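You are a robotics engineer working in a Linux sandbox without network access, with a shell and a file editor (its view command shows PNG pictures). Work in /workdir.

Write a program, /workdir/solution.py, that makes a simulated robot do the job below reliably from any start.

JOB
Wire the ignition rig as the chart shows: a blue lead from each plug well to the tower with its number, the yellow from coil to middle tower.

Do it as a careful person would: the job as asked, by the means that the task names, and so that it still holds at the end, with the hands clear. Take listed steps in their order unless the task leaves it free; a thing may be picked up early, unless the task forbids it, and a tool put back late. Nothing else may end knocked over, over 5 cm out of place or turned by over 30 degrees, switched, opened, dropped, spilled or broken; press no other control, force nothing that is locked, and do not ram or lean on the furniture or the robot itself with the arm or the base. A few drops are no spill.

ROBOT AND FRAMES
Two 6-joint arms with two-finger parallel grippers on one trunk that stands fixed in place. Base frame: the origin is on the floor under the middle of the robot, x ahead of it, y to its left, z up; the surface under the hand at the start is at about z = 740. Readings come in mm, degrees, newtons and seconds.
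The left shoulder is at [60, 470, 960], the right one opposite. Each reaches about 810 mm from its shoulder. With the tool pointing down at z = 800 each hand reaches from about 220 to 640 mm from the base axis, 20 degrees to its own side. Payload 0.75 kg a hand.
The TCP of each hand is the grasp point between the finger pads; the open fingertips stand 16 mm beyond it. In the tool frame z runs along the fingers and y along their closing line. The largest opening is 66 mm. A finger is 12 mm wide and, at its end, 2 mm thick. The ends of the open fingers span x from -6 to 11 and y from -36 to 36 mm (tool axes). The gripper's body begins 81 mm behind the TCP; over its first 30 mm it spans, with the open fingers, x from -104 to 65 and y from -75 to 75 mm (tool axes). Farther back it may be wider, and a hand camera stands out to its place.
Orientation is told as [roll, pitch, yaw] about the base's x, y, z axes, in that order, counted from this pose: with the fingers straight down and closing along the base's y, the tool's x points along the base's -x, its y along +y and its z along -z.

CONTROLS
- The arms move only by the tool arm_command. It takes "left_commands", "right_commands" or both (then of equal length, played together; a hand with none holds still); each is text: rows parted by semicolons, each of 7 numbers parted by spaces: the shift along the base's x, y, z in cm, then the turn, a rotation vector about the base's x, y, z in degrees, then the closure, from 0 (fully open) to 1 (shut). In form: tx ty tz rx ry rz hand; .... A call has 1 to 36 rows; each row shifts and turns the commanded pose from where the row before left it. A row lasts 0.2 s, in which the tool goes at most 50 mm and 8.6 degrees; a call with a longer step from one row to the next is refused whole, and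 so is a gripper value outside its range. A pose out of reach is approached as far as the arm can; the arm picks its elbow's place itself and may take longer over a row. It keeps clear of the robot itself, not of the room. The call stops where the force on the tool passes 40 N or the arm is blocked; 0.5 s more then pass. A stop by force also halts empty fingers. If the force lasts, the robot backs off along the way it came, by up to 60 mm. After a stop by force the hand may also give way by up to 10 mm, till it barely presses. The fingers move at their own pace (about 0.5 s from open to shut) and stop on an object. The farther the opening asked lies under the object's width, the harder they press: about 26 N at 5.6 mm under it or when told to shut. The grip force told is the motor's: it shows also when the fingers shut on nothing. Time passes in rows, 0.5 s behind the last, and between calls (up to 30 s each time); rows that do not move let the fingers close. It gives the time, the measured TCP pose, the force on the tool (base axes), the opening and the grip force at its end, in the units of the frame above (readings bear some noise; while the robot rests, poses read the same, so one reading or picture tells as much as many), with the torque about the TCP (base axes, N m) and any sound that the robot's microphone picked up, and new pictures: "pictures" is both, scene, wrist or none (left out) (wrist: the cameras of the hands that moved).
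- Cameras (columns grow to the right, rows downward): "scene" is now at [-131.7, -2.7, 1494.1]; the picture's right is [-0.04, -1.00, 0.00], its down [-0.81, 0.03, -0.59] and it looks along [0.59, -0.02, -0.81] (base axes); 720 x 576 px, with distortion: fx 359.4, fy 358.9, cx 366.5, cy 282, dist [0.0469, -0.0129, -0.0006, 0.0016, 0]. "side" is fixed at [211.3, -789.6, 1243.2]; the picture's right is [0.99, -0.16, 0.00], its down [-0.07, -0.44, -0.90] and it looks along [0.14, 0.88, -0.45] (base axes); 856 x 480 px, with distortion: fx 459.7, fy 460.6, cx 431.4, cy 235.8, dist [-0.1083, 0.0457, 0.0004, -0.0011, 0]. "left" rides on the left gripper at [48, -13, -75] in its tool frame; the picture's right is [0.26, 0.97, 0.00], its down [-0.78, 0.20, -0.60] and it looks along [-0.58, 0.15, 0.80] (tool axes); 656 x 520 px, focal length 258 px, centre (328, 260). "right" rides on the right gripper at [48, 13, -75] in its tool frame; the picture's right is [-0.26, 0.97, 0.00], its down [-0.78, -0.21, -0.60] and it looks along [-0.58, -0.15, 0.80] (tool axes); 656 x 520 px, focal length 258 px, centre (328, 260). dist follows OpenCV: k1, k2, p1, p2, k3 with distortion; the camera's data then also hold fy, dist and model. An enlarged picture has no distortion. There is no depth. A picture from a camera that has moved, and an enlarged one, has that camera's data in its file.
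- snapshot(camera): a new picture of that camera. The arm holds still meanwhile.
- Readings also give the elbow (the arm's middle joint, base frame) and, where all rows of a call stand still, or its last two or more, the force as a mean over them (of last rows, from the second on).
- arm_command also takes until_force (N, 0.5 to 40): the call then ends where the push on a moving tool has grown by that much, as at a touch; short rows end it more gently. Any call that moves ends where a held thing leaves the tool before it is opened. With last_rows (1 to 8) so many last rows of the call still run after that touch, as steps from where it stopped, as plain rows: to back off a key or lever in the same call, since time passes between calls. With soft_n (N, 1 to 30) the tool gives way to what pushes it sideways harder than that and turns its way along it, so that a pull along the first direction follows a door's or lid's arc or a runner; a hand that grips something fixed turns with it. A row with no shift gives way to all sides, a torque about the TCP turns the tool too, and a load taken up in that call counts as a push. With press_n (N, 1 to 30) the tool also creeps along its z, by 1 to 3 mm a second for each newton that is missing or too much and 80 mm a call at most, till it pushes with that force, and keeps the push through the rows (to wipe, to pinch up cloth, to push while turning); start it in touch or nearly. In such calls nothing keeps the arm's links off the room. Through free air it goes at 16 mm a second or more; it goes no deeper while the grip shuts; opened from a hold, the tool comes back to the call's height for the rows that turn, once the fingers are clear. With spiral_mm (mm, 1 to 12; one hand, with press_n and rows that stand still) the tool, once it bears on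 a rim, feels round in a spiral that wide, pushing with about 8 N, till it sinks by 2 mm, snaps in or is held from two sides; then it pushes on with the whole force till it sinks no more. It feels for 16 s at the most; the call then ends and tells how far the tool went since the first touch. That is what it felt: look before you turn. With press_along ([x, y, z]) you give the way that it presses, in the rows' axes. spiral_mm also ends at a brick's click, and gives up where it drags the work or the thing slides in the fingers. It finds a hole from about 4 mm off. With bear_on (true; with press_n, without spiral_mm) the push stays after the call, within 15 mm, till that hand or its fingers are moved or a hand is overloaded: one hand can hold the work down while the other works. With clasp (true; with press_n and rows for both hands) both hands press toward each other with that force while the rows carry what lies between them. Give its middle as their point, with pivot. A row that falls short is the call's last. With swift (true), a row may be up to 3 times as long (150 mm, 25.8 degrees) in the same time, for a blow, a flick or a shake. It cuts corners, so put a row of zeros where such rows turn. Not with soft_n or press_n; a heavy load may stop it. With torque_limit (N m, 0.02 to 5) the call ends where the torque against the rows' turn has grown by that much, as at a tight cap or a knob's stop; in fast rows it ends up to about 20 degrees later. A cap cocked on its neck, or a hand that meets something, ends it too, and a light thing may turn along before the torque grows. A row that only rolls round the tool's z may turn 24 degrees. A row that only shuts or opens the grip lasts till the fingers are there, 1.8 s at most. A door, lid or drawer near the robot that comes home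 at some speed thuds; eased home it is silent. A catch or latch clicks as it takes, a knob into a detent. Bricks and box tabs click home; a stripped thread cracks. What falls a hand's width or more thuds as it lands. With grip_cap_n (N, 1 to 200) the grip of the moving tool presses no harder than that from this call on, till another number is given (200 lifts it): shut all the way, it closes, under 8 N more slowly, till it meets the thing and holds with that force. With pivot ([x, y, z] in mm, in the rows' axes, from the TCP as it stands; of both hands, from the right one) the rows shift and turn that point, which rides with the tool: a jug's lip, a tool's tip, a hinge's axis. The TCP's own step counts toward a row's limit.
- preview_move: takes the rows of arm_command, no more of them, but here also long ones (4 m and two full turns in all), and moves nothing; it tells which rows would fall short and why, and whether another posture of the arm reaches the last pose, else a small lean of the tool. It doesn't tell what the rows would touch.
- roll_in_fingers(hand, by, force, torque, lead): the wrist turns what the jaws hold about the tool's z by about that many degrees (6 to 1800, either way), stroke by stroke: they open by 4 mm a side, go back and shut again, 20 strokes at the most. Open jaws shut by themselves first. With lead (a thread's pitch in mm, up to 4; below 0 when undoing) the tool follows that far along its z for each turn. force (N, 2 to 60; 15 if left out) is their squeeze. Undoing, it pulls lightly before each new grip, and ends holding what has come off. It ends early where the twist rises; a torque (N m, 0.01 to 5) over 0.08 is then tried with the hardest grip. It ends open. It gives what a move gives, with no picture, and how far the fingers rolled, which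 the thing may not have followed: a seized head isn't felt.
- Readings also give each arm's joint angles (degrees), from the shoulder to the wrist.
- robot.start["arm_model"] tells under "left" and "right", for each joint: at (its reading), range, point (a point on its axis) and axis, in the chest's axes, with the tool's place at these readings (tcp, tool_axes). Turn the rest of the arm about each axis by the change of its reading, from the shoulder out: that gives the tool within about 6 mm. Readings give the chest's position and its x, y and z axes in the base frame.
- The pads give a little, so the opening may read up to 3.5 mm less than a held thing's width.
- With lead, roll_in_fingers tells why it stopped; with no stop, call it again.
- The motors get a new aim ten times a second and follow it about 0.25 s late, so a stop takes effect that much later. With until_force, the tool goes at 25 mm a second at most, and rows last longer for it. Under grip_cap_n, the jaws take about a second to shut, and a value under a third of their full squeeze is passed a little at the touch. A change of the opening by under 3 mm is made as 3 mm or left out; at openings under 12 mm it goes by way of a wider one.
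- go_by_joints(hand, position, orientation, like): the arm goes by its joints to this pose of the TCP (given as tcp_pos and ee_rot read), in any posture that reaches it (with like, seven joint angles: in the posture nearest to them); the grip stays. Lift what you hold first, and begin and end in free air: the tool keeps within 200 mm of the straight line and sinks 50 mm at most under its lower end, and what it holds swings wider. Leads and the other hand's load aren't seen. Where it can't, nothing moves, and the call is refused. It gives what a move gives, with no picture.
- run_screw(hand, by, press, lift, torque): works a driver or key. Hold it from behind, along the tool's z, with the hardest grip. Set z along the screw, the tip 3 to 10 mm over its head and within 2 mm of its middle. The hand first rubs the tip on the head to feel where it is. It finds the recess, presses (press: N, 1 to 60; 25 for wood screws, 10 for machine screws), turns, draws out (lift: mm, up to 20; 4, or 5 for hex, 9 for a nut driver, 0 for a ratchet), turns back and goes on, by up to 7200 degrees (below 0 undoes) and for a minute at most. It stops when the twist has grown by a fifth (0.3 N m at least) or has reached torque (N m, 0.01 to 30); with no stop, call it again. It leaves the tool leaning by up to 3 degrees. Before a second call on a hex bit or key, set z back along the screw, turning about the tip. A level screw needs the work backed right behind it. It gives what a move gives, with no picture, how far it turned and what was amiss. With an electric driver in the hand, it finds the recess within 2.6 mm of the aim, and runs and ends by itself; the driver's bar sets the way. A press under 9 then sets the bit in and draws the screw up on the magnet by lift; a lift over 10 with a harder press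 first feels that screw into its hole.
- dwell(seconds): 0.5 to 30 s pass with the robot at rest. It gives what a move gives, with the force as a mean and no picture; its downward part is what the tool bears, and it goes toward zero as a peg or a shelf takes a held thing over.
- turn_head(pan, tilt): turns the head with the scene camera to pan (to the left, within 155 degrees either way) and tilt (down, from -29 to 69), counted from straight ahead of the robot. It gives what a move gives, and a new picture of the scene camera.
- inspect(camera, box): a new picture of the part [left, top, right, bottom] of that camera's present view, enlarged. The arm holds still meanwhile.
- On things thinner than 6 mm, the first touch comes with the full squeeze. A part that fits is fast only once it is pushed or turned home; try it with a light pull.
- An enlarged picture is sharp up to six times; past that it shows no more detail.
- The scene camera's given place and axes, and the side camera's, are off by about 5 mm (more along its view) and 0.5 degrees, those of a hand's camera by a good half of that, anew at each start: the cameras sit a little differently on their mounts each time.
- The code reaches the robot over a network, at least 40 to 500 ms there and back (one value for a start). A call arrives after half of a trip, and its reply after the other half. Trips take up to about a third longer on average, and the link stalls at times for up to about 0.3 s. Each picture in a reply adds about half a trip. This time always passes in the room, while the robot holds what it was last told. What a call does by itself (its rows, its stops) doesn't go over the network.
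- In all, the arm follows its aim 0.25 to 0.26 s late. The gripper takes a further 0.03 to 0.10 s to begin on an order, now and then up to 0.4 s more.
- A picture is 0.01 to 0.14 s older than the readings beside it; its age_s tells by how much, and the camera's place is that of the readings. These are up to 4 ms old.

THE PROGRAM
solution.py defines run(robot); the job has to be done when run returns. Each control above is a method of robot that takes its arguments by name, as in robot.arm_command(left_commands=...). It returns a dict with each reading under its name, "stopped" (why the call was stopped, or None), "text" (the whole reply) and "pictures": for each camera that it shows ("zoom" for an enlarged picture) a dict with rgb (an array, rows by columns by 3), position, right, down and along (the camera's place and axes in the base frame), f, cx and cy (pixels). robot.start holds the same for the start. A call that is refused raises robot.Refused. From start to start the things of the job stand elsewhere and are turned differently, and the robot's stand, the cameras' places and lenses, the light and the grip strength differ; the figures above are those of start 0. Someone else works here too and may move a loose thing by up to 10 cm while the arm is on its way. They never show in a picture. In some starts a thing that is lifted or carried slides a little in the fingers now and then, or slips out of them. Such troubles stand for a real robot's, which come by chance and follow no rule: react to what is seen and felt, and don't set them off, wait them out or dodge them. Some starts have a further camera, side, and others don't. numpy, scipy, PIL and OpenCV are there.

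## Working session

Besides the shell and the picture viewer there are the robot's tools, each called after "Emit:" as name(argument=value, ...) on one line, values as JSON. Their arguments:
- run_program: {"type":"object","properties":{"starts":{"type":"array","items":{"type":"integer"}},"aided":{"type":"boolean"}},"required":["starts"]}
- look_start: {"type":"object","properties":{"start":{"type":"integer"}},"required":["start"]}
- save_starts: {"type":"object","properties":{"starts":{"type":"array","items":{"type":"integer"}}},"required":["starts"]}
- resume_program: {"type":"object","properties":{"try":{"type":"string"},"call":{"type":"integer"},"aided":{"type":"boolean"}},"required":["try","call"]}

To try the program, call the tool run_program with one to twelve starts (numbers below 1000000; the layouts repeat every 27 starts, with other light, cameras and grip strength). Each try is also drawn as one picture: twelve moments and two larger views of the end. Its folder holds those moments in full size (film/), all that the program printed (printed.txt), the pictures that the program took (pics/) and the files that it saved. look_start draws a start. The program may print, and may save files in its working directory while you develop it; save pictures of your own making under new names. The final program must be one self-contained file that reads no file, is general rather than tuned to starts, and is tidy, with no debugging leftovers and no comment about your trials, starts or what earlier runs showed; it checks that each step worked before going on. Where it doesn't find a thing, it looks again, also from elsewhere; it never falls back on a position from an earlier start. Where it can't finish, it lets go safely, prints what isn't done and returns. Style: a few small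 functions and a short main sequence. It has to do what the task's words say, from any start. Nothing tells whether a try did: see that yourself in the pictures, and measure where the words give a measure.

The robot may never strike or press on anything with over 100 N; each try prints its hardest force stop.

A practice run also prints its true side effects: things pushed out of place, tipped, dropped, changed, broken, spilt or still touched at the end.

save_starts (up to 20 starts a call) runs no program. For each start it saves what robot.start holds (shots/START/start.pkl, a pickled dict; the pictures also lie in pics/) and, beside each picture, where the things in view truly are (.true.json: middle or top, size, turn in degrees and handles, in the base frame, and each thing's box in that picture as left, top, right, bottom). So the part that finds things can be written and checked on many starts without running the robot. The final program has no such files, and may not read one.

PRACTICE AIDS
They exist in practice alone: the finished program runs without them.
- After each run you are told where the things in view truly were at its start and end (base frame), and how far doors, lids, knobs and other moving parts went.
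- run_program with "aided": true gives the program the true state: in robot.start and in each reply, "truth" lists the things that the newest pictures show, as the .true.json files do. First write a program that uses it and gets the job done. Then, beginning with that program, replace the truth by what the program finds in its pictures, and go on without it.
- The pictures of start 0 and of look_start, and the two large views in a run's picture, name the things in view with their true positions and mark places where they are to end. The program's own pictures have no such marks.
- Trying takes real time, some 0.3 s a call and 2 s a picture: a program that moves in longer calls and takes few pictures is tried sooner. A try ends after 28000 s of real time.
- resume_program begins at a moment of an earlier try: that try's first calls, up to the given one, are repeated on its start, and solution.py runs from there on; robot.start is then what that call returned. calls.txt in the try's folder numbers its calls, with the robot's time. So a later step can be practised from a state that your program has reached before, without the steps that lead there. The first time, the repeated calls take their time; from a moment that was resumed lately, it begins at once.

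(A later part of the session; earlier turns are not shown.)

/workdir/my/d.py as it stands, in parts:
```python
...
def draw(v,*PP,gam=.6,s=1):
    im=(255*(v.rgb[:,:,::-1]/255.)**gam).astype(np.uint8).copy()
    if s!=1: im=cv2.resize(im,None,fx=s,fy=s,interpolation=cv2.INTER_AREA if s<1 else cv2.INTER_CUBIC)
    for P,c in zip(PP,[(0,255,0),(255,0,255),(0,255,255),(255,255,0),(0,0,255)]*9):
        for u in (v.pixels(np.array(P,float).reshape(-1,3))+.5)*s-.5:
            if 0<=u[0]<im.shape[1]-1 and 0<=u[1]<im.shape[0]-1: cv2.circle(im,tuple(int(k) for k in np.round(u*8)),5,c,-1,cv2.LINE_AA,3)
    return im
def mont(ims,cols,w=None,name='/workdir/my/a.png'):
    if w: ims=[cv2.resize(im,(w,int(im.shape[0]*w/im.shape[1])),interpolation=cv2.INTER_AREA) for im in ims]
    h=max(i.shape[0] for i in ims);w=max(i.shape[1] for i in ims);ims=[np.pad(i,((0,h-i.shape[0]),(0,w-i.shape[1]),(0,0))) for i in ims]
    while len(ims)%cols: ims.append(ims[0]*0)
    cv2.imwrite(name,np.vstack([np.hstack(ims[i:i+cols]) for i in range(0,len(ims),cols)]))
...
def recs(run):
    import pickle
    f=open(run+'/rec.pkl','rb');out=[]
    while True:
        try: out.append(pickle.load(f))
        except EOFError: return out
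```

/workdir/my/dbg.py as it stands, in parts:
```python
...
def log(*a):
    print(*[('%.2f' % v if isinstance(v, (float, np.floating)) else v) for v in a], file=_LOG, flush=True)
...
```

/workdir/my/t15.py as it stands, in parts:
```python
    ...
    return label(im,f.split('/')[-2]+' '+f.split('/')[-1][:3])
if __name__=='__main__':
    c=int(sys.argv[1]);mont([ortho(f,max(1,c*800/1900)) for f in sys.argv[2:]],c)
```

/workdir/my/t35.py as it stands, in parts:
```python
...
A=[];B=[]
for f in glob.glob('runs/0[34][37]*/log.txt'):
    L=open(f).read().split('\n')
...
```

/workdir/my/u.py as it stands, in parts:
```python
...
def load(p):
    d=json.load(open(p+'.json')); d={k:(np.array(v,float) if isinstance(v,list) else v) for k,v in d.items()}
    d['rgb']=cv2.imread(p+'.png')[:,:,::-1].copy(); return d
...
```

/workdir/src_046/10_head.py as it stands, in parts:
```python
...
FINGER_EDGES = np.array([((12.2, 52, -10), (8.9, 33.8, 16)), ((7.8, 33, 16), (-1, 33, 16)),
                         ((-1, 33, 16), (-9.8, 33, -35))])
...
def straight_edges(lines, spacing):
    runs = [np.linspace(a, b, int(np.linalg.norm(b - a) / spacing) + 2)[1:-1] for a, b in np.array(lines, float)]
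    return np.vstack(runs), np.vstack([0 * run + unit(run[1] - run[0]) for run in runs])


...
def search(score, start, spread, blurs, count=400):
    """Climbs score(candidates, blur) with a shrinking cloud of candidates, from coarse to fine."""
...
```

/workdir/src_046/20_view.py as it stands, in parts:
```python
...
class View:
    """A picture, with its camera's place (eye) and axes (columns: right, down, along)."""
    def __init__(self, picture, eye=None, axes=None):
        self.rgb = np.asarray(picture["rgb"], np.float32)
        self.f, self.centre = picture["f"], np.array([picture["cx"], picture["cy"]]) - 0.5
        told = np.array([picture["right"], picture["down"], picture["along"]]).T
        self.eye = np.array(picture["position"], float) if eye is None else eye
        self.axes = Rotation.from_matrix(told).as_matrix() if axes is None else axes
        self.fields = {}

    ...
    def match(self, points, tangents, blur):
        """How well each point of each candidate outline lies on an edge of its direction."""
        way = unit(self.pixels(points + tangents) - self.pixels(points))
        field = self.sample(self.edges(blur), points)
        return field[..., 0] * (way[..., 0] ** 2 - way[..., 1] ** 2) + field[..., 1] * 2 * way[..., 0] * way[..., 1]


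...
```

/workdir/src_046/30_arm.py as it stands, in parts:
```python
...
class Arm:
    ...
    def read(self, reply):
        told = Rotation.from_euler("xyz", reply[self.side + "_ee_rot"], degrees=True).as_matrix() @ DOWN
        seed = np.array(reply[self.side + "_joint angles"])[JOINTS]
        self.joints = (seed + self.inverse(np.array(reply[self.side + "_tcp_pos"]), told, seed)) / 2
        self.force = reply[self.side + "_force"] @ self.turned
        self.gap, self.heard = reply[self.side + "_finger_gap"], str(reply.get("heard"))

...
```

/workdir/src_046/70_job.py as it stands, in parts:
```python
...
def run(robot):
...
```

```bash
cd /workdir; cat > my/mount.py <<'E'
import sys,glob,json,pickle;sys.path.insert(0,'/workdir/my')
from d import *;from sol import *
def mounts(run):
    st=pickle.load(open(run+'/rec.pkl','rb'))['st'];out=[]
    Z_=[f for f in sorted(glob.glob(run+'/pics/0[0-5]?_zoom.json')) if json.load(open(f))['position'][2]<1300][:2]
    M=[np.array(l[l.index('[')+1:l.index(']')].split(),float) for l in open(run+'/log.txt') if l.startswith('mount')]
    for f,s,m in zip(Z_,('left','right'),M):
        j=json.load(open(f));j['rgb']=cv2.imread(f[:-4]+'png')[:,:,::-1]
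        out.append((run[5:]+s[0],View(j,st[s]['eye'],st[s]['axes']),m))
    return out
P,T=straight_edges(np.vstack([FINGER_EDGES, FINGER_EDGES * [1, -1, 1]]), 1.5)
if __name__=='__main__':
    ims=[]
    for n,v,m in [mounts('runs/046_start2721')[0],mounts('runs/046_start2711')[0]]:
        sc=lambda s,b: v.match(P-s[:,None],T,b).mean(1)
        R=[search(sc,np.zeros(3),[2.5]*3,np.geomspace(c,1,14),200) for c in (6,6,4,3,2,1.5)]
        print(n,m,v.eye,[(r[0],round(float(r[1]),3)) for r in R])
        ims.append(draw(v,P-m,P-max(R,key=lambda r:r[1])[0],s=1.4)[150:])
    mont(ims,2)
E
python3 my/mount.py
```

```text
046_start2721l [1.9 3.6 1.5] [ 47.2 -12.1 -74.2] [(array([1.9, 3.6, 1.5]), 0.332), (array([1.9, 3.6, 1.5]), 0.327), (array([ 4.5,  1.1, -5.5]), 0.43), (array([ 4.2,  1.2, -4.7]), 0.413), (array([ 4.4,  1. , -5.6]), 0.421), (array([ 4.2,  1.4, -4.5]), 0.406)]
046_start2711l [ 6.5  1.3 -1.7] [ 46.9 -12.2 -74.5] [(array([ 6.4,  1.4, -1.5]), 0.452), (array([ 6.5,  1.4, -1.6]), 0.454), (array([ 6.5,  1.3, -1.7]), 0.456), (array([ 6.5,  1.3, -1.7]), 0.456), (array([ 6.6,  1.3, -1.8]), 0.457), (array([ 6.6,  1.3, -1.8]), 0.457)]
```

View /workdir/my/a.png

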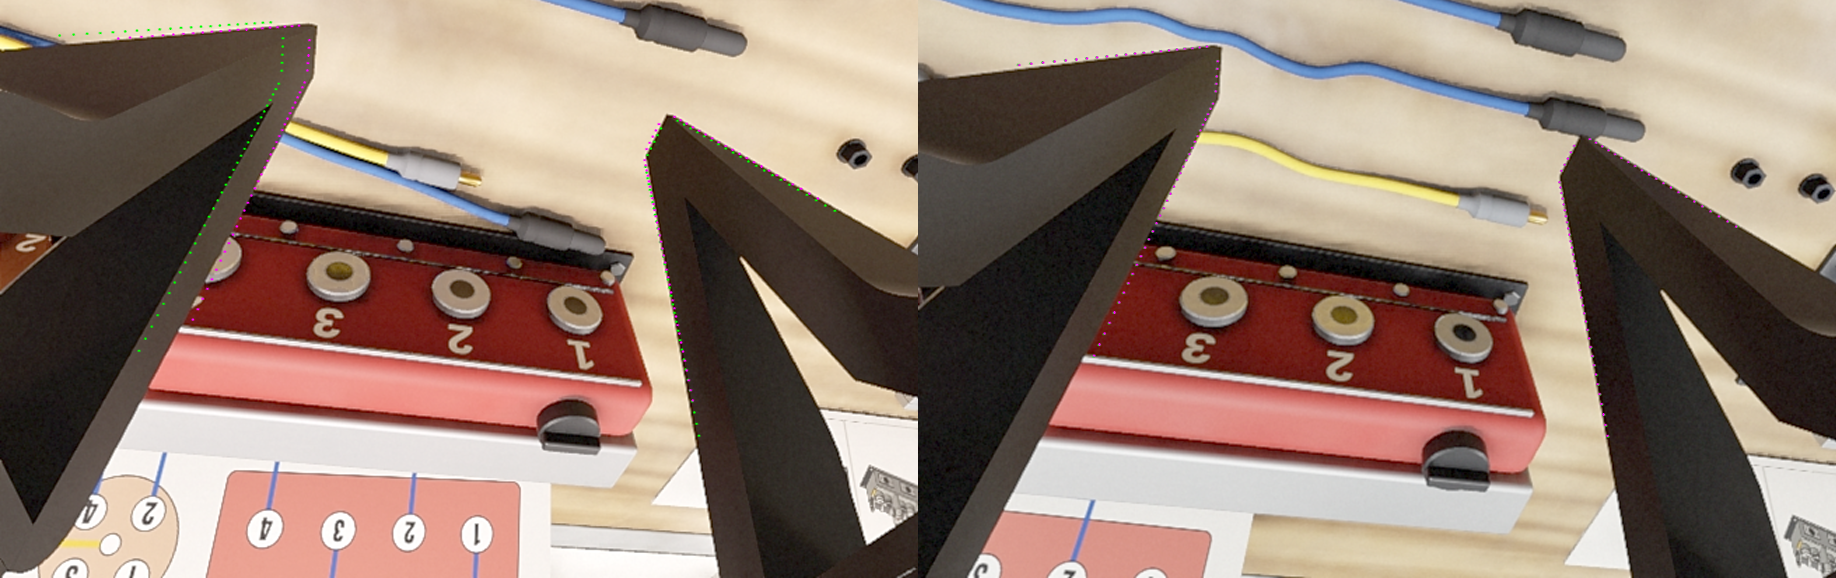

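```bash
cd /workdir; cat > my/t37.py <<'E'
from mount import *
from multiprocessing import Pool
import time
def f(run):
    out=[]
    try: MM=mounts(run)
    except Exception as e: return out
    for n,v,m in MM:
        sc=lambda s,b: v.match(P-s[:,None],T,b).mean(1)
        t=time.process_time()
        R=[search(sc,np.zeros(3),[3.5]*3,np.geomspace(c,1,14)) for c in (6,4,3,2,1.5)]
        t=time.process_time()-t
        best=max(R,key=lambda r:r[1])
        far=lambda s,b: sc(s,b)-(np.linalg.norm(s-best[0],axis=1)<4)
        second=max(search(far,np.zeros(3),[3.5]*3,np.geomspace(c,1,14))[1] for c in (4,2))
        out.append((n,m,best[0],best[1],second,sum(np.linalg.norm(r[0]-best[0])<2 for r in R),t))
    return out
with Pool(4) as p: R=sum(p.map(f,sorted(glob.glob('runs/02[3478]_*')+glob.glob('runs/03[0237]_*')+glob.glob('runs/04[36]_*'))),[])
print(len(R),'time',np.mean([r[6] for r in R]),'hits',np.bincount([r[5] for r in R]),'margin',np.percentile([100*(r[3]-r[4]) for r in R],[0,2,10,50]))
for r in R:
    if np.linalg.norm(r[1]-r[2])>1.2 or r[3]-r[4]<.03 or r[5]<4: print(r[0],r[1],r[2],'%.2f %.2f'%r[3:5],r[5])
E
cd my; time python3 - <<'E'
import os;os.chdir('/workdir');import sys;sys.path.insert(0,'my');exec(open('my/t37.py').read())
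E
```

```text
130 time 0.5477602034 hits [  0   0   0   1   6 123] margin [-0.7 -0.3  1.   6.4]
027_start28l [ 3.4 -4.1 -0.6] [ 3.8 -4.8 -2.4] 0.31 0.28 4
027_start35l [ 1.1 -1.8  5. ] [ 1.3 -2.   4.6] 0.37 0.37 5
027_start55l [-1.1  0.7  4.3] [-0.8  0.4  3. ] 0.36 0.30 5
027_start55r [-1.  -1.6  2. ] [-0.7 -1.1  0.6] 0.37 0.28 5
027_start66l [ 4.3 -4.7  0.8] [ 1.6 -2.3  5. ] 0.33 0.33 4
027_start66r [ 0.2 -0.1 -0.4] [ 0.6  0.2 -2. ] 0.38 0.33 5
028_start14l [ 4.1  0.6 -0.8] [ 4.4  0.4 -1.1] 0.40 0.40 5
028_start16l [1.  2.4 1.2] [1.3 2.1 0.6] 0.42 0.41 5
028_start17l [ 0.1 -1.5  2.2] [ 0.6 -2.   1. ] 0.35 0.33 4
028_start18l [-1.8 -2.5  0.5] [-1.5 -3.  -1. ] 0.34 0.32 5
028_start19l [ 0.1  0.7 -3. ] [ 0.3  0.5 -3.5] 0.40 0.37 5
032_start20l [ 2.1 -0.3  2.6] [ 2.7 -1.   0.8] 0.34 0.34 5
032_start22l [-1.3 -0.5 -1.5] [-1.1 -0.6 -1.9] 0.37 0.36 5
032_start24l [ 0.2 -1.2 -1.9] [ 0.5 -1.7 -3.4] 0.35 0.34 5
032_start26l [ 3.5 -2.9 -2. ] [ 4.  -3.4 -3. ] 0.38 0.38 5
032_start98l [ 1.1 -1.2  0.8] [ 1.9 -2.  -1.9] 0.38 0.35 3
033_start113l [ 2.5  0.7 -1.5] [ 2.9  0.4 -2.7] 0.39 0.37 5
033_start122l [-0.  -0.3  1. ] [ 0.3 -0.6 -0.2] 0.39 0.33 5
033_start123l [ 2.7 -1.2 -0.3] [ 3.2 -1.8 -1.2] 0.33 0.31 5
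033_start125l [ 3.4  0.2 -1.1] [ 3.8 -0.1 -2.3] 0.38 0.34 5
033_start126l [ 1.  -2.   1.3] [ 1.4 -2.6 -0.4] 0.34 0.32 5
033_start126r [-0.8  0.8 -5.6] [-0.4  1.2 -7.2] 0.39 0.31 5
033_start129l [-1.7 -0.4  1.8] [-1.3 -0.7  0.2] 0.36 0.34 5
033_start132l [ 4.7 -1.1  0.6] [ 5.2 -1.5 -0.7] 0.39 0.34 5
033_start133l [ 4.9 -0.5  0.3] [ 5.2 -0.8  0.1] 0.39 0.38 4
033_start136r [-0.2 -2.2  1.5] [-0.5 -2.1  0. ] 0.34 0.29 5
037_start138l [ 0.4 -1.2  0.6] [ 0.8 -1.6 -1.2] 0.31 0.32 5
037_start141r [ 0.4  1.  -0.5] [ 1.1  1.6 -2.7] 0.39 0.34 4
037_start146l [-2.3 -0.4 -1.3] [-2.  -0.7 -1.4] 0.38 0.37 5
037_start153l [ 3.5  0.9 -3.9] [ 3.9  0.6 -5.2] 0.43 0.36 5
037_start163l [ 2.6  1.3 -0.2] [ 2.9  1.  -1.2] 0.39 0.38 5
037_start163r [ 3.6  0.3 -5.8] [ 4.   0.7 -7.1] 0.40 0.31 5
043_start148l [-1.7 -1.2  2.4] [-1.5 -1.5  1.9] 0.32 0.31 5
043_start151l [3.6 0.8 2.8] [4.  0.6 2.1] 0.38 0.39 5
043_start157l [-0.   0.   4.5] [-0.   0.   4.5] 0.37 0.34 5
043_start190r [ 0.2 -2.   2.3] [ 0.7 -1.5  0.5] 0.38 0.32 5
043_start217l [ 2.  -2.1 -2.2] [ 2.4 -2.6 -3.8] 0.39 0.32 5
043_start244l [ 6.8  1.  -6.6] [ 7.2  1.2 -8.5] 0.48 0.40 5
046_start2703l [ 1.7 -2.1 -0.6] [ 2.2 -2.3 -1.8] 0.36 0.34 5
046_start2705l [ 6.2 -1.   2. ] [ 6.3 -1.1  1.7] 0.35 0.35 5
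046_start2708l [ 0.4 -2.   1.3] [ 0.7 -2.3  0.3] 0.36 0.34 5
046_start2717l [ 2.  -0.8 -1.9] [ 2.5 -1.1 -3.2] 0.42 0.38 5
046_start2721l [1.9 3.6 1.5] [ 4.7  1.  -6.1] 0.43 0.37 4
046_start2725l [ 0.1  1.7 -0.6] [ 0.4  1.4 -1.3] 0.38 0.39 5
real	0m52.855s
user	1m35.652s
sys	0m4.084s
```

```bash
cd /workdir && ls . src my && wc -l src/*.py && cat src/10_head.py src/20_view.py src/30_arm.py
```

```text
.:
__pycache__
my
pics
runs
shots
solution.py
src
src_023
src_027
src_032
src_033
src_037
src_043
src_046
start0

my:
a.png
b.png
ba.py
build.sh
d.py
dbg.py
e1.py
e2.py
e3.py
e30.py
e31.py
e32.py
e33.py
e4.py
e5.py
ed.py
exp.py
l.sh
lib0.py
modes.py
mont.py
mount.py
off.py
pk.py
sol.py
t1.py
t10.py
t11.py
t12.py
t13.py
t14.py
t15.py
t16.py
t17.py
t18.py
t19.py
t2.py
t20.py
t21.py
t22.py
t23.py
t24.py
t25.py
t26.py
t27.py
t28.py
t3.py
t30.py
t31.py
t32.py
t33.py
t34.py
t35.py
t36.py
t37.py
t4.py
t5.py
t6.py
t7.py
t8.py
t9.py
u.py

src:
10_head.py
20_view.py
30_arm.py
40_boot.py
50_survey.py
60_handle.py
70_job.py
  136 src/10_head.py
  121 src/20_view.py
  305 src/30_arm.py
   61 src/40_boot.py
  220 src/50_survey.py
  307 src/60_handle.py
  324 src/70_job.py
 1474 total
"""Wires the ignition rig: four blue leads from the plug wells to their towers, the yellow one from the coil.

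All places are in the rig's frame (mm): the origin is on the bench under the mouth of the middle tower,
x points into the rig, y to the left and z up. The cameras and the arms are calibrated against the rig.
"""
import contextlib
import copy
import itertools

import cv2
import numpy as np
from scipy.optimize import least_squares, linear_sum_assignment
from scipy.spatial.transform import Rotation

X, Y, Z = np.eye(3)
RANDOM = np.random.default_rng(0)

# The mouths of the sockets, numbered as on the chart.
SOCKETS = {name: np.array([0.0, y, z]) for name, (y, z) in {
    "well 1": (345, 64), "well 2": (275, 64), "well 3": (205, 64), "well 4": (135, 64),
    "tower 1": (26, 106), "tower 2": (26, 54), "tower 3": (-26, 106), "tower 4": (-26, 54),
    "tower middle": (0, 80), "coil": (-120, 64)}.items()}

# The sockets of each lead. The lower towers come first, as the chart asks.
ORDER = [("tower 2", "well 2"), ("tower 4", "well 4"), ("tower middle", "coil"),
         ("tower 1", "well 1"), ("tower 3", "well 3")]

# Round parts as (place along the axis, radius), from a socket's mouth or a boot's shoulder.
SHAPES = {name: np.array(profile, float) for name, profile in {
    "well": [(0, 7.5), (0, 17), (5, 17)],
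    "tower": [(0, 4.75), (0, 5.4), (0, 8.2), (1.2, 9.3), (18.5, 9.3)],
    "coil": [(0, 4.75), (0, 5.4), (0, 7.6), (1.5, 9.2), (22, 9.3)],
    "cap": [(18.5, 57.3), (60, 57.5)],
    "can": [(22, 25.2), (32, 25.2), (33, 27.5), (115.5, 27.5)],
    "black": [(-44, 4.3), (-36, 5), (-32, 9.5), (-1, 9.5), (0, 6.75), (23, 6.75), (26, 4.75)],
    "gray": [(-44, 4.3), (-36, 5), (-32, 8.5), (-1, 8.5), (0, 4), (12, 4), (15, 2)]}.items()}

# The trim strips of the rig's head and two edges of its plate; edges of an open finger in the tool's frame.
RIG_EDGES = [((4.2, 103, 111), (4.2, 377, 111)), ((4.2, 103, 39.7), (4.2, 377, 39.7)),
             ((0.5, -190, 3), (0.5, 400, 3)), ((0, -190, 7), (120, -190, 7))]
FINGER_EDGES = np.array([((12.2, 52, -10), (8.9, 33.8, 16)), ((7.8, 33, 16), (-1, 33, 16)),
                         ((-1, 33, 16), (-9.8, 33, -35))])


# ---------------------------------------------------------------- geometry

def unit(v):
    return v / (np.linalg.norm(v, axis=-1, keepdims=True) + 1e-12)


def turn(degrees):
    """The rotation matrix of a rotation vector."""
    return Rotation.from_rotvec(degrees, degrees=True).as_matrix()


def turn_of(matrix):
    return Rotation.from_matrix(matrix).as_rotvec(degrees=True)


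def heading(yaw, pitch=0.0):
    yaw, pitch = np.broadcast_arrays(np.radians(yaw), np.radians(pitch))
    return np.stack([np.cos(yaw) * np.cos(pitch), np.sin(yaw) * np.cos(pitch), np.sin(pitch)], -1)


def yaw_of(v):
    return np.degrees(np.arctan2(v[..., 1], v[..., 0]))


def grid(*ranges):
    return np.array(list(itertools.product(*ranges)), float)


def inside(points, solid):
    """Which points lie in a round solid (profile, origin, axis)."""
    profile, origin, axis = solid
    along = (points - origin) @ axis
    radius = np.linalg.norm(points - origin - along[..., None] * axis, axis=-1)
    return radius < np.interp(along, *profile.T, left=0, right=0) - 0.15


def hidden(points, eye, solids):
    rays = points[:, None] + unit(eye - points)[:, None] * np.geomspace(1, 80, 30)[:, None]
    return np.any([inside(rays, solid).any(1) for solid in solids], 0)


def outline(solids, eye, spacing=2.0, before=()):
    """Points and tangents of the rims and flanks of round solids, as far as the eye sees them."""
    points, tangents = [], []
    for profile, origin, axis in solids:
        side = unit(np.cross(axis, eye - origin))
        front = np.cross(side, axis)
        for along, radius in profile:
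            angle = np.linspace(0, 2 * np.pi, int(min(6.3 * radius, 130) / spacing), endpoint=False)[:, None]
            points.append(origin + along * axis + radius * (np.cos(angle) * front + np.sin(angle) * side))
            tangents.append(np.cos(angle) * side - np.sin(angle) * front)
        for (s0, r0), (s1, r1) in zip(profile, profile[1:]):
            slope = (r1 - r0) / max(s1 - s0, 1e-6)
            cos = (r0 + slope * ((eye - origin) @ axis - s0)) / ((eye - origin) @ front)
            for sign in (-1, 1) if abs(cos) < 1 else ():
                out = cos * front + sign * np.sqrt(1 - cos ** 2) * side
                along = np.arange(s0 + spacing / 2, s1, spacing)[:, None]
                points.append(origin + along * axis + (r0 + slope * (along - s0)) * out)
                tangents.append(np.tile(axis + slope * out, (len(along), 1)))
    points, tangents = np.vstack(points), np.vstack(tangents)
    seen = ~hidden(points, eye, (*solids, *before))
    return points[seen], tangents[seen]


def socket_solid(name):
    return SHAPES[name.split()[0]], SOCKETS[name], X


def straight_edges(lines, spacing):
    runs = [np.linspace(a, b, int(np.linalg.norm(b - a) / spacing) + 2)[1:-1] for a, b in np.array(lines, float)]
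    return np.vstack(runs), np.vstack([0 * run + unit(run[1] - run[0]) for run in runs])


def rig_outline(eye):
    solids = [socket_solid(name) for name in SOCKETS]
    solids += [(SHAPES["cap"], SOCKETS["tower middle"], X), (SHAPES["can"], SOCKETS["coil"], X)]
    return [np.vstack(part) for part in zip(outline(solids, eye, 4.0), straight_edges(RIG_EDGES, 12))]


def search(score, start, spread, blurs, count=400):
    """Climbs score(candidates, blur) with a shrinking cloud of candidates, from coarse to fine."""
    start, spread = np.array(start, float), np.array(spread, float)
    cloud = RANDOM.normal(size=(6 * count, len(start)))
    for blur in blurs:
        values = score(start + cloud * spread, blur) - 0.002 * (cloud ** 2).sum(1)
        elite = cloud[np.argsort(-values)[:count // 8]]
        a, b, c = elite[RANDOM.integers(len(elite), size=(3, count))]
        cloud = np.vstack([elite, a + (b - c) * RANDOM.uniform(0.1, 0.8, (count, 1))])
    best = start + elite[0] * spread
    return best, score(best[None], blurs[-1])[0]


# ---------------------------------------------------------------- pictures

class View:
    """A picture, with its camera's place (eye) and axes (columns: right, down, along)."""

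    def __init__(self, picture, eye=None, axes=None):
        self.rgb = np.asarray(picture["rgb"], np.float32)
        self.f, self.centre = picture["f"], np.array([picture["cx"], picture["cy"]]) - 0.5
        told = np.array([picture["right"], picture["down"], picture["along"]]).T
        self.eye = np.array(picture["position"], float) if eye is None else eye
        self.axes = Rotation.from_matrix(told).as_matrix() if axes is None else axes
        self.fields = {}

    def within(self, pose):
        """The same view in the frame of a pose."""
        view = copy.copy(self)
        view.eye, view.axes = (self.eye - pose[0]) @ pose[1], pose[1].T @ self.axes
        return view

    def vivid(self):
        """The same view with its colours raised over its shading."""
        view = copy.copy(self)
        view.rgb, view.fields = 2 * self.rgb - 1.6 * self.rgb.mean(2, keepdims=True), {}
        return view

    def pixels(self, points):
        local = (points - self.eye) @ self.axes
        return local[..., :2] / np.maximum(local[..., 2:], 1) * self.f + self.centre

    def sample(self, image, points):
        where = self.pixels(points).astype(np.float32)
        return cv2.remap(image, where, None, cv2.INTER_LINEAR)

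    def box(self, points, most=6.0):
        """The part of the picture that shows the points, to be enlarged by at most so many times."""
        size = np.array(self.rgb.shape[1::-1])
        where = self.pixels(np.array(points, float).reshape(-1, 3))
        half = size / 2 * np.clip((np.ptp(where, axis=0) / size).max(), 1 / most, 1)
        middle = np.clip((where.min(0) + where.max(0)) / 2, half, size - half)
        return [int(round(v)) for v in (*(middle - half), *(middle + half))]

    def edges(self, blur):
        """The strength (0 to 1) and doubled direction of the edges, smeared by about blur pixels."""
        level = int(round(2 * np.log2(blur)))
        if not self.fields:
            smooth = cv2.GaussianBlur(self.rgb, (0, 0), 0.8)
            gx, gy = cv2.Scharr(smooth, -1, 1, 0) / 32, cv2.Scharr(smooth, -1, 0, 1) / 32
            size = np.sqrt((gx ** 2 + gy ** 2).sum(2)) + 1e-3
            floor = 1.5 + 0.02 * cv2.GaussianBlur(smooth.mean(2), (0, 0), 4) + cv2.GaussianBlur(size, (0, 0), 3)
            field = np.dstack([(gy ** 2 - gx ** 2).sum(2), -2 * (gx * gy).sum(2)])
            self.fields["sharp"] = field / (size * (size + floor))[..., None]
        if level not in self.fields:
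            sigma = 2 ** (level / 2)
            gain = np.float32(max(1, sigma) ** 0.5)
            self.fields[level] = gain * cv2.GaussianBlur(self.fields["sharp"], (0, 0), sigma)
        return self.fields[level]

    def match(self, points, tangents, blur):
        """How well each point of each candidate outline lies on an edge of its direction."""
        way = unit(self.pixels(points + tangents) - self.pixels(points))
        field = self.sample(self.edges(blur), points)
        return field[..., 0] * (way[..., 0] ** 2 - way[..., 1] ** 2) + field[..., 1] * 2 * way[..., 0] * way[..., 1]


def register(view, shift, angle, coarse):
    """Corrects the view's pose so that the rig's outline lies on the picture; gives the quality of the fit."""
    points, tangents = rig_outline(view.eye)

    def score(poses, blur):
        turns = turn(poses[:, 3:])
        return view.match((points - view.eye - poses[:, None, :3]) @ turns + view.eye, tangents @ turns, blur).mean(1)

    best, quality = search(score, np.zeros(6), [*shift, *angle], np.geomspace(coarse, 0.7, 26), 200)
    view.eye, view.axes = view.eye + best[:3], turn(best[3:]) @ view.axes
    return quality


class Head:
    """The scene camera. It finds the rig; origin and turned give the rig's frame in the robot's."""

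    def __init__(self, robot):
        self.robot = robot
        self.view = View(robot.snapshot(camera="scene")["pictures"]["scene"])
        self.origin, self.turned = self.rough_place()
        self.view.eye, self.view.axes = (self.view.eye - self.origin) @ self.turned, self.turned.T @ self.view.axes
        close = self.look([(0, -200, 0), (0, 410, 0), (60, 410, 130)])
        points, tangents = rig_outline(close.eye)

        def score(places, blur):
            turns = turn(-places[:, 3:] * Z)
            return close.match(points @ turns + places[:, None, :3], tangents @ turns, blur).mean(1)

        place, _ = search(score, np.zeros(4), [10, 10, 1, 2], np.geomspace(6, 1, 16), 200)
        self.origin, self.turned = self.origin + self.turned @ place[:3], self.turned @ turn(place[3] * Z)
        close.eye, close.axes = (close.eye - place[:3]) @ turn(place[3] * Z), turn(-place[3] * Z) @ close.axes
        self.quality = register(close, [7] * 3, [0.5] * 3, 2)
        self.view.eye, self.view.axes = close.eye, close.axes

    def rough_place(self):
        """Finds the rig by its red head and cap and its blue coil."""
        r, g, b = cv2.split(self.view.rgb + 8)
        red, blue = np.float32(r > 1.8 * np.maximum(g, b)), np.float32(b > 1.5 * r)
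        head, cap = range(110, 375, 20), range(-30, 31, 10)
        marks = [(red, 1, [(8, y, z) for y in head for z in (25, 85, 115)]),
                 (red, 1, [(x, y, z) for y in cap for x, z in ((18, 35), (18, 80), (50, 126))]),
                 (red, -1, [(x, y, z) for y in head for x, z in ((-5, 0), (90, 125))]),
                 (red, -1, [(x, y, z) for y in cap for x, z in ((-5, 0), (80, 130))]),
                 (red, -1, [(30, y, z) for y in (-75, 76, 405) for z in (50, 70, 90)]),
                 (blue, 0.5, [(x, -120, 85) for x in (40, 50, 95, 105)])]
        places = grid(range(350, 700, 8), range(-330, 100, 8), [740], range(-12, 13, 3))
        turns = turn(-places[:, 3:] * Z)
        place = places[np.argmax(sum(
            weight * self.view.sample(cv2.GaussianBlur(mask, (0, 0), 2), points @ turns + places[:, None, :3]).mean(1)
            for mask, weight, points in marks))]
        return place[:3], turn(place[3] * Z)

    def look(self, points):
        picture = self.robot.inspect(camera="scene", box=self.view.box(points))["pictures"]["zoom"]
        return View(picture, self.view.eye, self.view.axes)


# ---------------------------------------------------------------- arms

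JOINTS = [0, 1, 3, 4, 5, 6]
DOWN = np.diag([-1.0, 1.0, -1.0])
OPEN = 66.0
STIFFNESS = np.array([2.6, 4.5, 4.3, 1.02, 2.6, 0.2])  # N m a degree
WIGGLE = np.array([0 * X] + [4 * turn(angle * X) @ Y for angle in range(0, 360, 60)] + [0 * X])  # N


class Failed(Exception):
    """A step has not worked."""


def attitude(yaw, tilt, lean=0.0):
    """Tool axes: the fingers point down, tilted toward the heading yaw; the hand leans to the heading's right."""
    return turn(yaw * Z) @ turn(lean * X) @ turn(-tilt * Y) @ DOWN


class Arm:
    """One arm with its camera. A pose is (TCP, tool axes); pose is the true one, as far as it is calibrated."""

    def __init__(self, robot, side):
        self.robot, self.side, self.sign = robot, side, 1 if side == "left" else -1
        model, chest = robot.start["arm_model"][side], np.array(robot.start["chest axes"])
        self.model_joints = np.array(model["at"])[JOINTS]
        self.pivots = np.array(model["point"])[JOINTS] @ chest + robot.start["chest position"]
        self.hinges = unit(np.array(model["axis"])[JOINTS] @ chest)
        self.tool = model["tcp"] @ chest + robot.start["chest position"], turn(turn_of((model["tool_axes"] @ chest).T))
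        self.origin, self.turned, self.offsets = np.zeros(3), np.eye(3), np.zeros(6)
        self.play, self.slack = np.array([0.12, 1.0, 0.36, 0.08, 0.12, 0.08]), np.zeros(6)
        self.read(robot.start)
        self.aim, self.lag, self.opening, self.held = self.joints, np.zeros(6), OPEN, None
        self.camera = View(robot.start["pictures"][side]).within(self.pose)

    def read(self, reply):
        told = Rotation.from_euler("xyz", reply[self.side + "_ee_rot"], degrees=True).as_matrix() @ DOWN
        seed = np.array(reply[self.side + "_joint angles"])[JOINTS]
        self.joints = (seed + self.inverse(np.array(reply[self.side + "_tcp_pos"]), told, seed)) / 2
        self.force = reply[self.side + "_force"] @ self.turned
        self.gap, self.heard = reply[self.side + "_finger_gap"], str(reply.get("heard"))

    def halted(self, reply):
        return reply["stopped"] or any(key.startswith(self.side + " hand out of reach") for key in reply)

    def follow(self, aim, reply):
        """Notes a move (with no aim: a stop), and where it has left each joint within its friction's play."""
        before = self.joints
        self.read(reply)
        if aim is None:
            self.aim, self.slack = self.joints, np.zeros(6)
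            return
        moved = self.joints - before
        slack = np.clip(self.slack + aim - self.aim - moved, -self.play, self.play)
        short = (np.abs(moved) > 0.6) & (np.abs(moved).max() < 8)
        driven = np.abs(moved) > max(0.15, np.abs(moved).max() / 20)
        driven &= (self.play < 0.5) | (slack * moved > 0) | short
        self.aim, self.slack = aim, np.where(driven, np.sign(moved) * self.play, slack)

    def aim_for(self, joints):
        step = joints - self.joints
        return self.aim + (step + np.sign(step) * self.play - self.slack) * (np.abs(step) > 0.04)

    def forward(self, joints):
        """The TCP, the tool's axes and the Jacobian (mm and degrees a degree) in the robot's frame."""
        axes, shift, pivots, hinges = np.eye(3), np.zeros(3), [], []
        steps = turn(self.hinges * (joints - self.model_joints)[:, None])
        for pivot, hinge, step in zip(self.pivots, self.hinges, steps):
            pivots.append(axes @ pivot + shift)
            hinges.append(axes @ hinge)
            axes, shift = axes @ step, shift + axes @ (pivot - step @ pivot)
        tcp = axes @ self.tool[0] + shift
        return tcp, axes @ self.tool[1], np.hstack([np.radians(np.cross(hinges, tcp - np.array(pivots))), hinges]).T

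    def inverse(self, tcp, axes, joints):
        for _ in range(40):
            now, now_axes, jacobian = self.forward(joints)
            miss = np.r_[tcp - now, turn_of(axes @ now_axes.T)]
            step = np.linalg.solve(jacobian.T @ jacobian + 1e-3 * np.eye(6), jacobian.T @ miss)
            joints = joints + step / max(1, np.abs(step[:5]).max() / 15)
            if np.abs(step).max() < 1e-3:
                break
        return joints

    def pose_at(self, joints):
        tcp, axes, _ = self.forward(joints + self.offsets)
        return (tcp - self.origin) @ self.turned, self.turned.T @ axes

    @property
    def pose(self):
        return self.pose_at(self.joints)

    def joints_for(self, pose):
        """The last joint follows the hand's heading without a full turn, which would wind up a cable."""
        tcp, axes = self.turned @ pose[0] + self.origin, self.turned @ pose[1]
        joints = self.inverse(tcp, axes, self.model_joints) - self.offsets
        about = np.r_[np.zeros(5), joints[0] + self.sign * yaw_of(np.cross(pose[1][:, 1], Z))]
        return about + (joints - about + 180) % 360 - 180

    def reaches(self, pose):
        joints = self.joints_for(pose)
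        arrives = np.linalg.norm(self.pose_at(joints)[0] - pose[0]) < 1
        return arrives and joints[1] < 66 and joints[2] > 38 and 12 < joints[4] < 122 and abs(joints[5]) < 171

    def count(self, start, end, step):
        """How many rows of at most that step (mm) the way between two sets of joints takes."""
        rough = [self.forward(joints) for joints in np.linspace(start, end, 9)]
        swing = 8 * max(np.linalg.norm(turn_of(b[1] @ a[1].T)) for a, b in itertools.pairwise(rough))
        return int(max(np.linalg.norm(rough[-1][0] - rough[0][0]) / step, swing / min(8, step / 3))) + 1

    def rows(self, start, end, count):
        shift = (self.forward(end)[0] - self.forward(start)[0]) / count / 10
        axes = [self.forward(joints)[1] for joints in np.linspace(start, end, count + 1)]
        return [" ".join(f"{v:.4f}" for v in (*shift, *turn_of(b @ a.T), 1 - self.opening / OPEN))
                for a, b in itertools.pairwise(axes)]

    def place(self, picture):
        tcp, axes = self.pose
        return View(picture, tcp + axes @ self.camera.eye, axes @ self.camera.axes)

    def look(self, points=None, most=4.0):
        """A picture of the hand's camera: the whole, or the part around the points."""
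        if points is None:
            return self.place(self.robot.snapshot(camera=self.side)["pictures"][self.side])
        tcp, axes = self.pose
        box = self.camera.box((points - tcp) @ axes, most)
        return self.place(self.robot.inspect(camera=self.side, box=box)["pictures"]["zoom"])

    def shows(self, points):
        """Which points (in the tool's frame) the camera sees past or between the fingers."""
        eye, covered = self.camera.eye, np.zeros(len(points), bool)
        for x, end in ((11, 12), (9, 16), (-1, 16), (-9, -30)):
            crossing = eye + (points - eye) * ((x - eye[0]) / (points[:, :1] - eye[0]))
            covered |= (points[:, 0] < x) & (crossing[:, 2] < end) & (np.abs(crossing[:, 1]) > self.gap / 2 - 0.3)
        return ~covered

    def allows(self, pose):
        """Whether the robot would let the hand come as near to its own platform as the pose is."""
        rows = self.rows(self.aim, self.aim_for(self.joints_for(pose)), 4)
        preview = self.robot.preview_move(**{self.side + "_commands": ";".join(rows)})
        return not any("fall short" in key for key in preview)

    def jacobian(self, point):
        jacobian = np.kron(np.eye(2), self.turned.T) @ self.forward(self.joints + self.offsets)[2]
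        jacobian[:3] += np.radians(np.cross(jacobian[3:].T, self.pose[1] @ point)).T
        return jacobian

    def friction(self):
        """How far friction makes the joints lag while the held boot goes into the rig."""
        return self.play * np.sign(np.linalg.solve(self.jacobian(self.held.place), np.r_[X, 0, 0, 0]))

    def grip(self, opening):
        self.opening = opening
        return drive({self: self.aim})

    def holds(self):
        if self.held and not (self.opening == 0 and 3 < self.gap < 2 * self.held.radius + 1):
            self.held = None
        return self.held is not None

    def holding(self, place, yaw, lean=0.0):
        """The pose that puts the held boot at the place, level and with that heading."""
        axes = attitude(yaw, self.held.tilt(), lean)
        axes = turn(np.degrees(np.cross(axes @ self.held.axis, heading(yaw)))) @ axes
        return place - axes @ self.held.place, axes

    def glide(self, pose, way, point):
        """Brings a point of the tool to where the pose puts it, in steps along one way, which keeps the joints'
        friction steady. False if something stops it short."""
        behind, barred, lags = 0.0, False, [self.aim - self.joints]
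        for _ in range(10):
            tcp, axes = self.pose
            miss = pose[0] + pose[1] @ point - tcp - axes @ point
            left = miss @ way
            if left < 0.8 or barred:
                break
            ahead = left if left < 4.4 else min(left / 2, 20)
            shift = ahead * way + np.clip(0.8 * (miss - left * way), -0.7 * ahead, 0.7 * ahead)
            step = np.linalg.solve(self.jacobian(point), np.r_[shift, turn_of(pose[1] @ axes.T) * (left > 12)])
            if not drive({self: self.aim_for(self.joints + step / max(1, np.abs(step).max() / 20))}):
                return False
            behind += (ahead - (self.pose[0] - tcp + (self.pose[1] - axes) @ point) @ way) * (left < 9)
            barred = behind > 2.5 or self.force @ way < -14
            lags.append(self.aim - self.joints)
        self.lag = np.median(lags[:3], 0) if barred else np.mean(lags[-3:], 0)
        if barred:
            drive({self: self.joints + self.lag})
        return not barred

    def press(self, pose, lag, force):
        """Aims beyond the pose by as much as the joints give under that force along x, and wiggles the held boot."""
        give = np.degrees(self.jacobian(self.held.place)[:3]) / 1000 / STIFFNESS
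        return drive({self: self.joints_for(pose) + lag + (force * X + WIGGLE) @ give}, 20)


def drive(aims, step=30.0):
    """Moves the arms together to their aimed joints, or through several such. False after a stop."""
    legs = {arm: list(itertools.pairwise(np.vstack([arm.aim, aim]))) for arm, aim in aims.items()}
    counts = np.max([[arm.count(*leg, step) for leg in legs[arm]] for arm in aims], 0)
    rows = {arm: [row for leg, count in zip(legs[arm], counts) for row in arm.rows(*leg, count)] for arm in aims}
    for first in range(0, counts.sum(), 36):
        commands = {arm.side + "_commands": ";".join(rows[arm][first:first + 36]) for arm in aims}
        reply = next(iter(aims)).robot.arm_command(**commands)
        if any(arm.halted(reply) for arm in aims):
            break
    whole = not any(arm.halted(reply) for arm in aims)
    for arm in aims:
        arm.follow(legs[arm][-1][1] if whole else None, reply)
    trace(aims, reply)  # DEBUG
    return whole


def move(poses, step=30.0):
    for arm in poses:
        arm.aim = arm.joints + arm.slack
    return drive({arm: arm.aim_for(arm.joints_for(pose)) for arm, pose in poses.items()}, step)


def travel(poses, step=30.0):
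    """A move through free air, which has to arrive with all that the hands hold."""
    loaded = [arm for arm in poses if arm.held]
    if not move(poses, step):
        raise Failed("a hand was stopped on its way")
    if not all(map(Arm.holds, loaded)):
        raise Failed("a boot has slipped out of the fingers")


def park(*arms):
    """Takes the hands up and aside, out of the scene camera's view of the leads."""
    move({arm: ((np.array([330, 420 * arm.sign, 1000]) - arm.origin) @ arm.turned, DOWN) for arm in arms}, 45)


def measure_play(arm):
    """Finds how far the shoulder lags either way."""
    lags = []
    for swing in (-3.6, 3.6):
        drive({arm: arm.aim + swing * np.eye(6)[1]})
        lags.append(arm.aim[1] - arm.joints[1])
    arm.play[1] = arm.slack[1] = 0.48 * (lags[1] - lags[0])


def place_camera(arm):
    """Finds the camera's place on the hand from the open fingertips."""
    points, tangents = straight_edges(np.vstack([FINGER_EDGES, FINGER_EDGES * [1, -1, 1]]), 1.5)
    tcp, axes = arm.pose
    view = arm.look(tcp + (points * [1, 1.2, 1]) @ axes.T).within(arm.pose)
    shift, quality = search(lambda shifts, blur: view.match(points - shifts[:, None], tangents, blur).mean(1),
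                            np.zeros(3), [2.5] * 3, np.geomspace(6, 1, 14), 200)
    log('mount', shift, quality, 'play', arm.play[1])  # DEBUG
    if quality < 0.15:
        raise Failed("a hand's camera doesn't see its fingers")
    arm.camera.eye = arm.camera.eye + shift


def rig_rays(arm, joints, view, doubt):
    """The joints, the rig's points that a view from them shows, and the camera's rays to these."""
    tcp, axes = arm.pose_at(joints)
    view.eye, view.axes = tcp + axes @ arm.camera.eye, axes @ arm.camera.axes
    e, A = view.eye, view.axes  # DEBUG
    if doubt:
        register(view, [5] * 3, [doubt] * 3, 6)
    quality = register(view, [3] * 3, [1] * 3, 1.5)
    log('view %.2f' % quality, view.eye - e, turn_of(view.axes @ A.T))  # DEBUG
    if quality < 0.05:
        raise Failed("a hand's camera doesn't see the rig")
    points, tangents = rig_outline(view.eye)
    points = points[view.match(points[None], tangents, 1)[0] > 0.25]
    return joints, points, unit((points - view.eye) @ view.axes)


def calibrate(arm, head):
    """Finds the offsets of the arm's joints from its camera's views of the rig."""
    arm.origin, arm.turned, arm.offsets, arm.opening = head.origin, head.turned, np.zeros(6), OPEN
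    middle = 250 if arm.sign > 0 else -20
    travel({arm: (np.array([-170, middle, 230]), attitude(0, -5))}, 45)
    measure_play(arm)
    place_camera(arm)
    views, sights = [], []
    for x, y, z, yaw, tilt in [(-110, 0, 170, 0, 20), (-130, -50, 110, 25, 25), (-130, 40, 120, -30, 25),
                               (-70, -50, 75, 0, 20), (-70, 60, 75, 0, 20)]:
        move({arm: (np.array([x, middle + arm.sign * y, z]), attitude(arm.sign * yaw, tilt))})
        views.append((arm.joints, arm.look()))
        sights.append(rig_rays(arm, *views[-1], 1.5 if sights else 3))
        dump('cal', views[-1][1], q=arm.joints)  # DEBUG
        fit_offsets(arm, head, sights)
    if fit_offsets(arm, head, [rig_rays(arm, *view, 0) for view in views]) > 50:
        raise Failed("a hand's camera doesn't agree with the rig")


def fit_offsets(arm, head, sights):
    """Sets the arm's offsets so that its camera's rays meet the rig's points; gives the cost that is left."""
    def misses(values):
        arm.offsets, arm.origin, arm.turned = values[:6], head.origin + values[6:9], turn(values[9:12]) @ head.turned
        out = [values / ([0.5, 1, 1, 2.5, 2.5, 2.5, 6, 6, 6, 0.1, 0.1, 0.5] + [0.3] * 3 + [0.7] * len(sights))]
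        for (joints, points, rays), play in zip(sights, values[15:]):
            tcp, axes = arm.pose_at(joints + play * np.eye(6)[5])
            seen = unit(((points - tcp) @ axes - arm.camera.eye) @ arm.camera.axes @ turn(values[12:15]))
            out.append((seen - rays).ravel() * 1200 / np.sqrt(len(points) + 50))
        return np.concatenate(out)

    best = least_squares(misses, np.zeros(15 + len(sights)))
    misses(best.x)
    log('offsets', best.x, 'cost %.1f' % best.cost)  # DEBUG
    return best.cost
```

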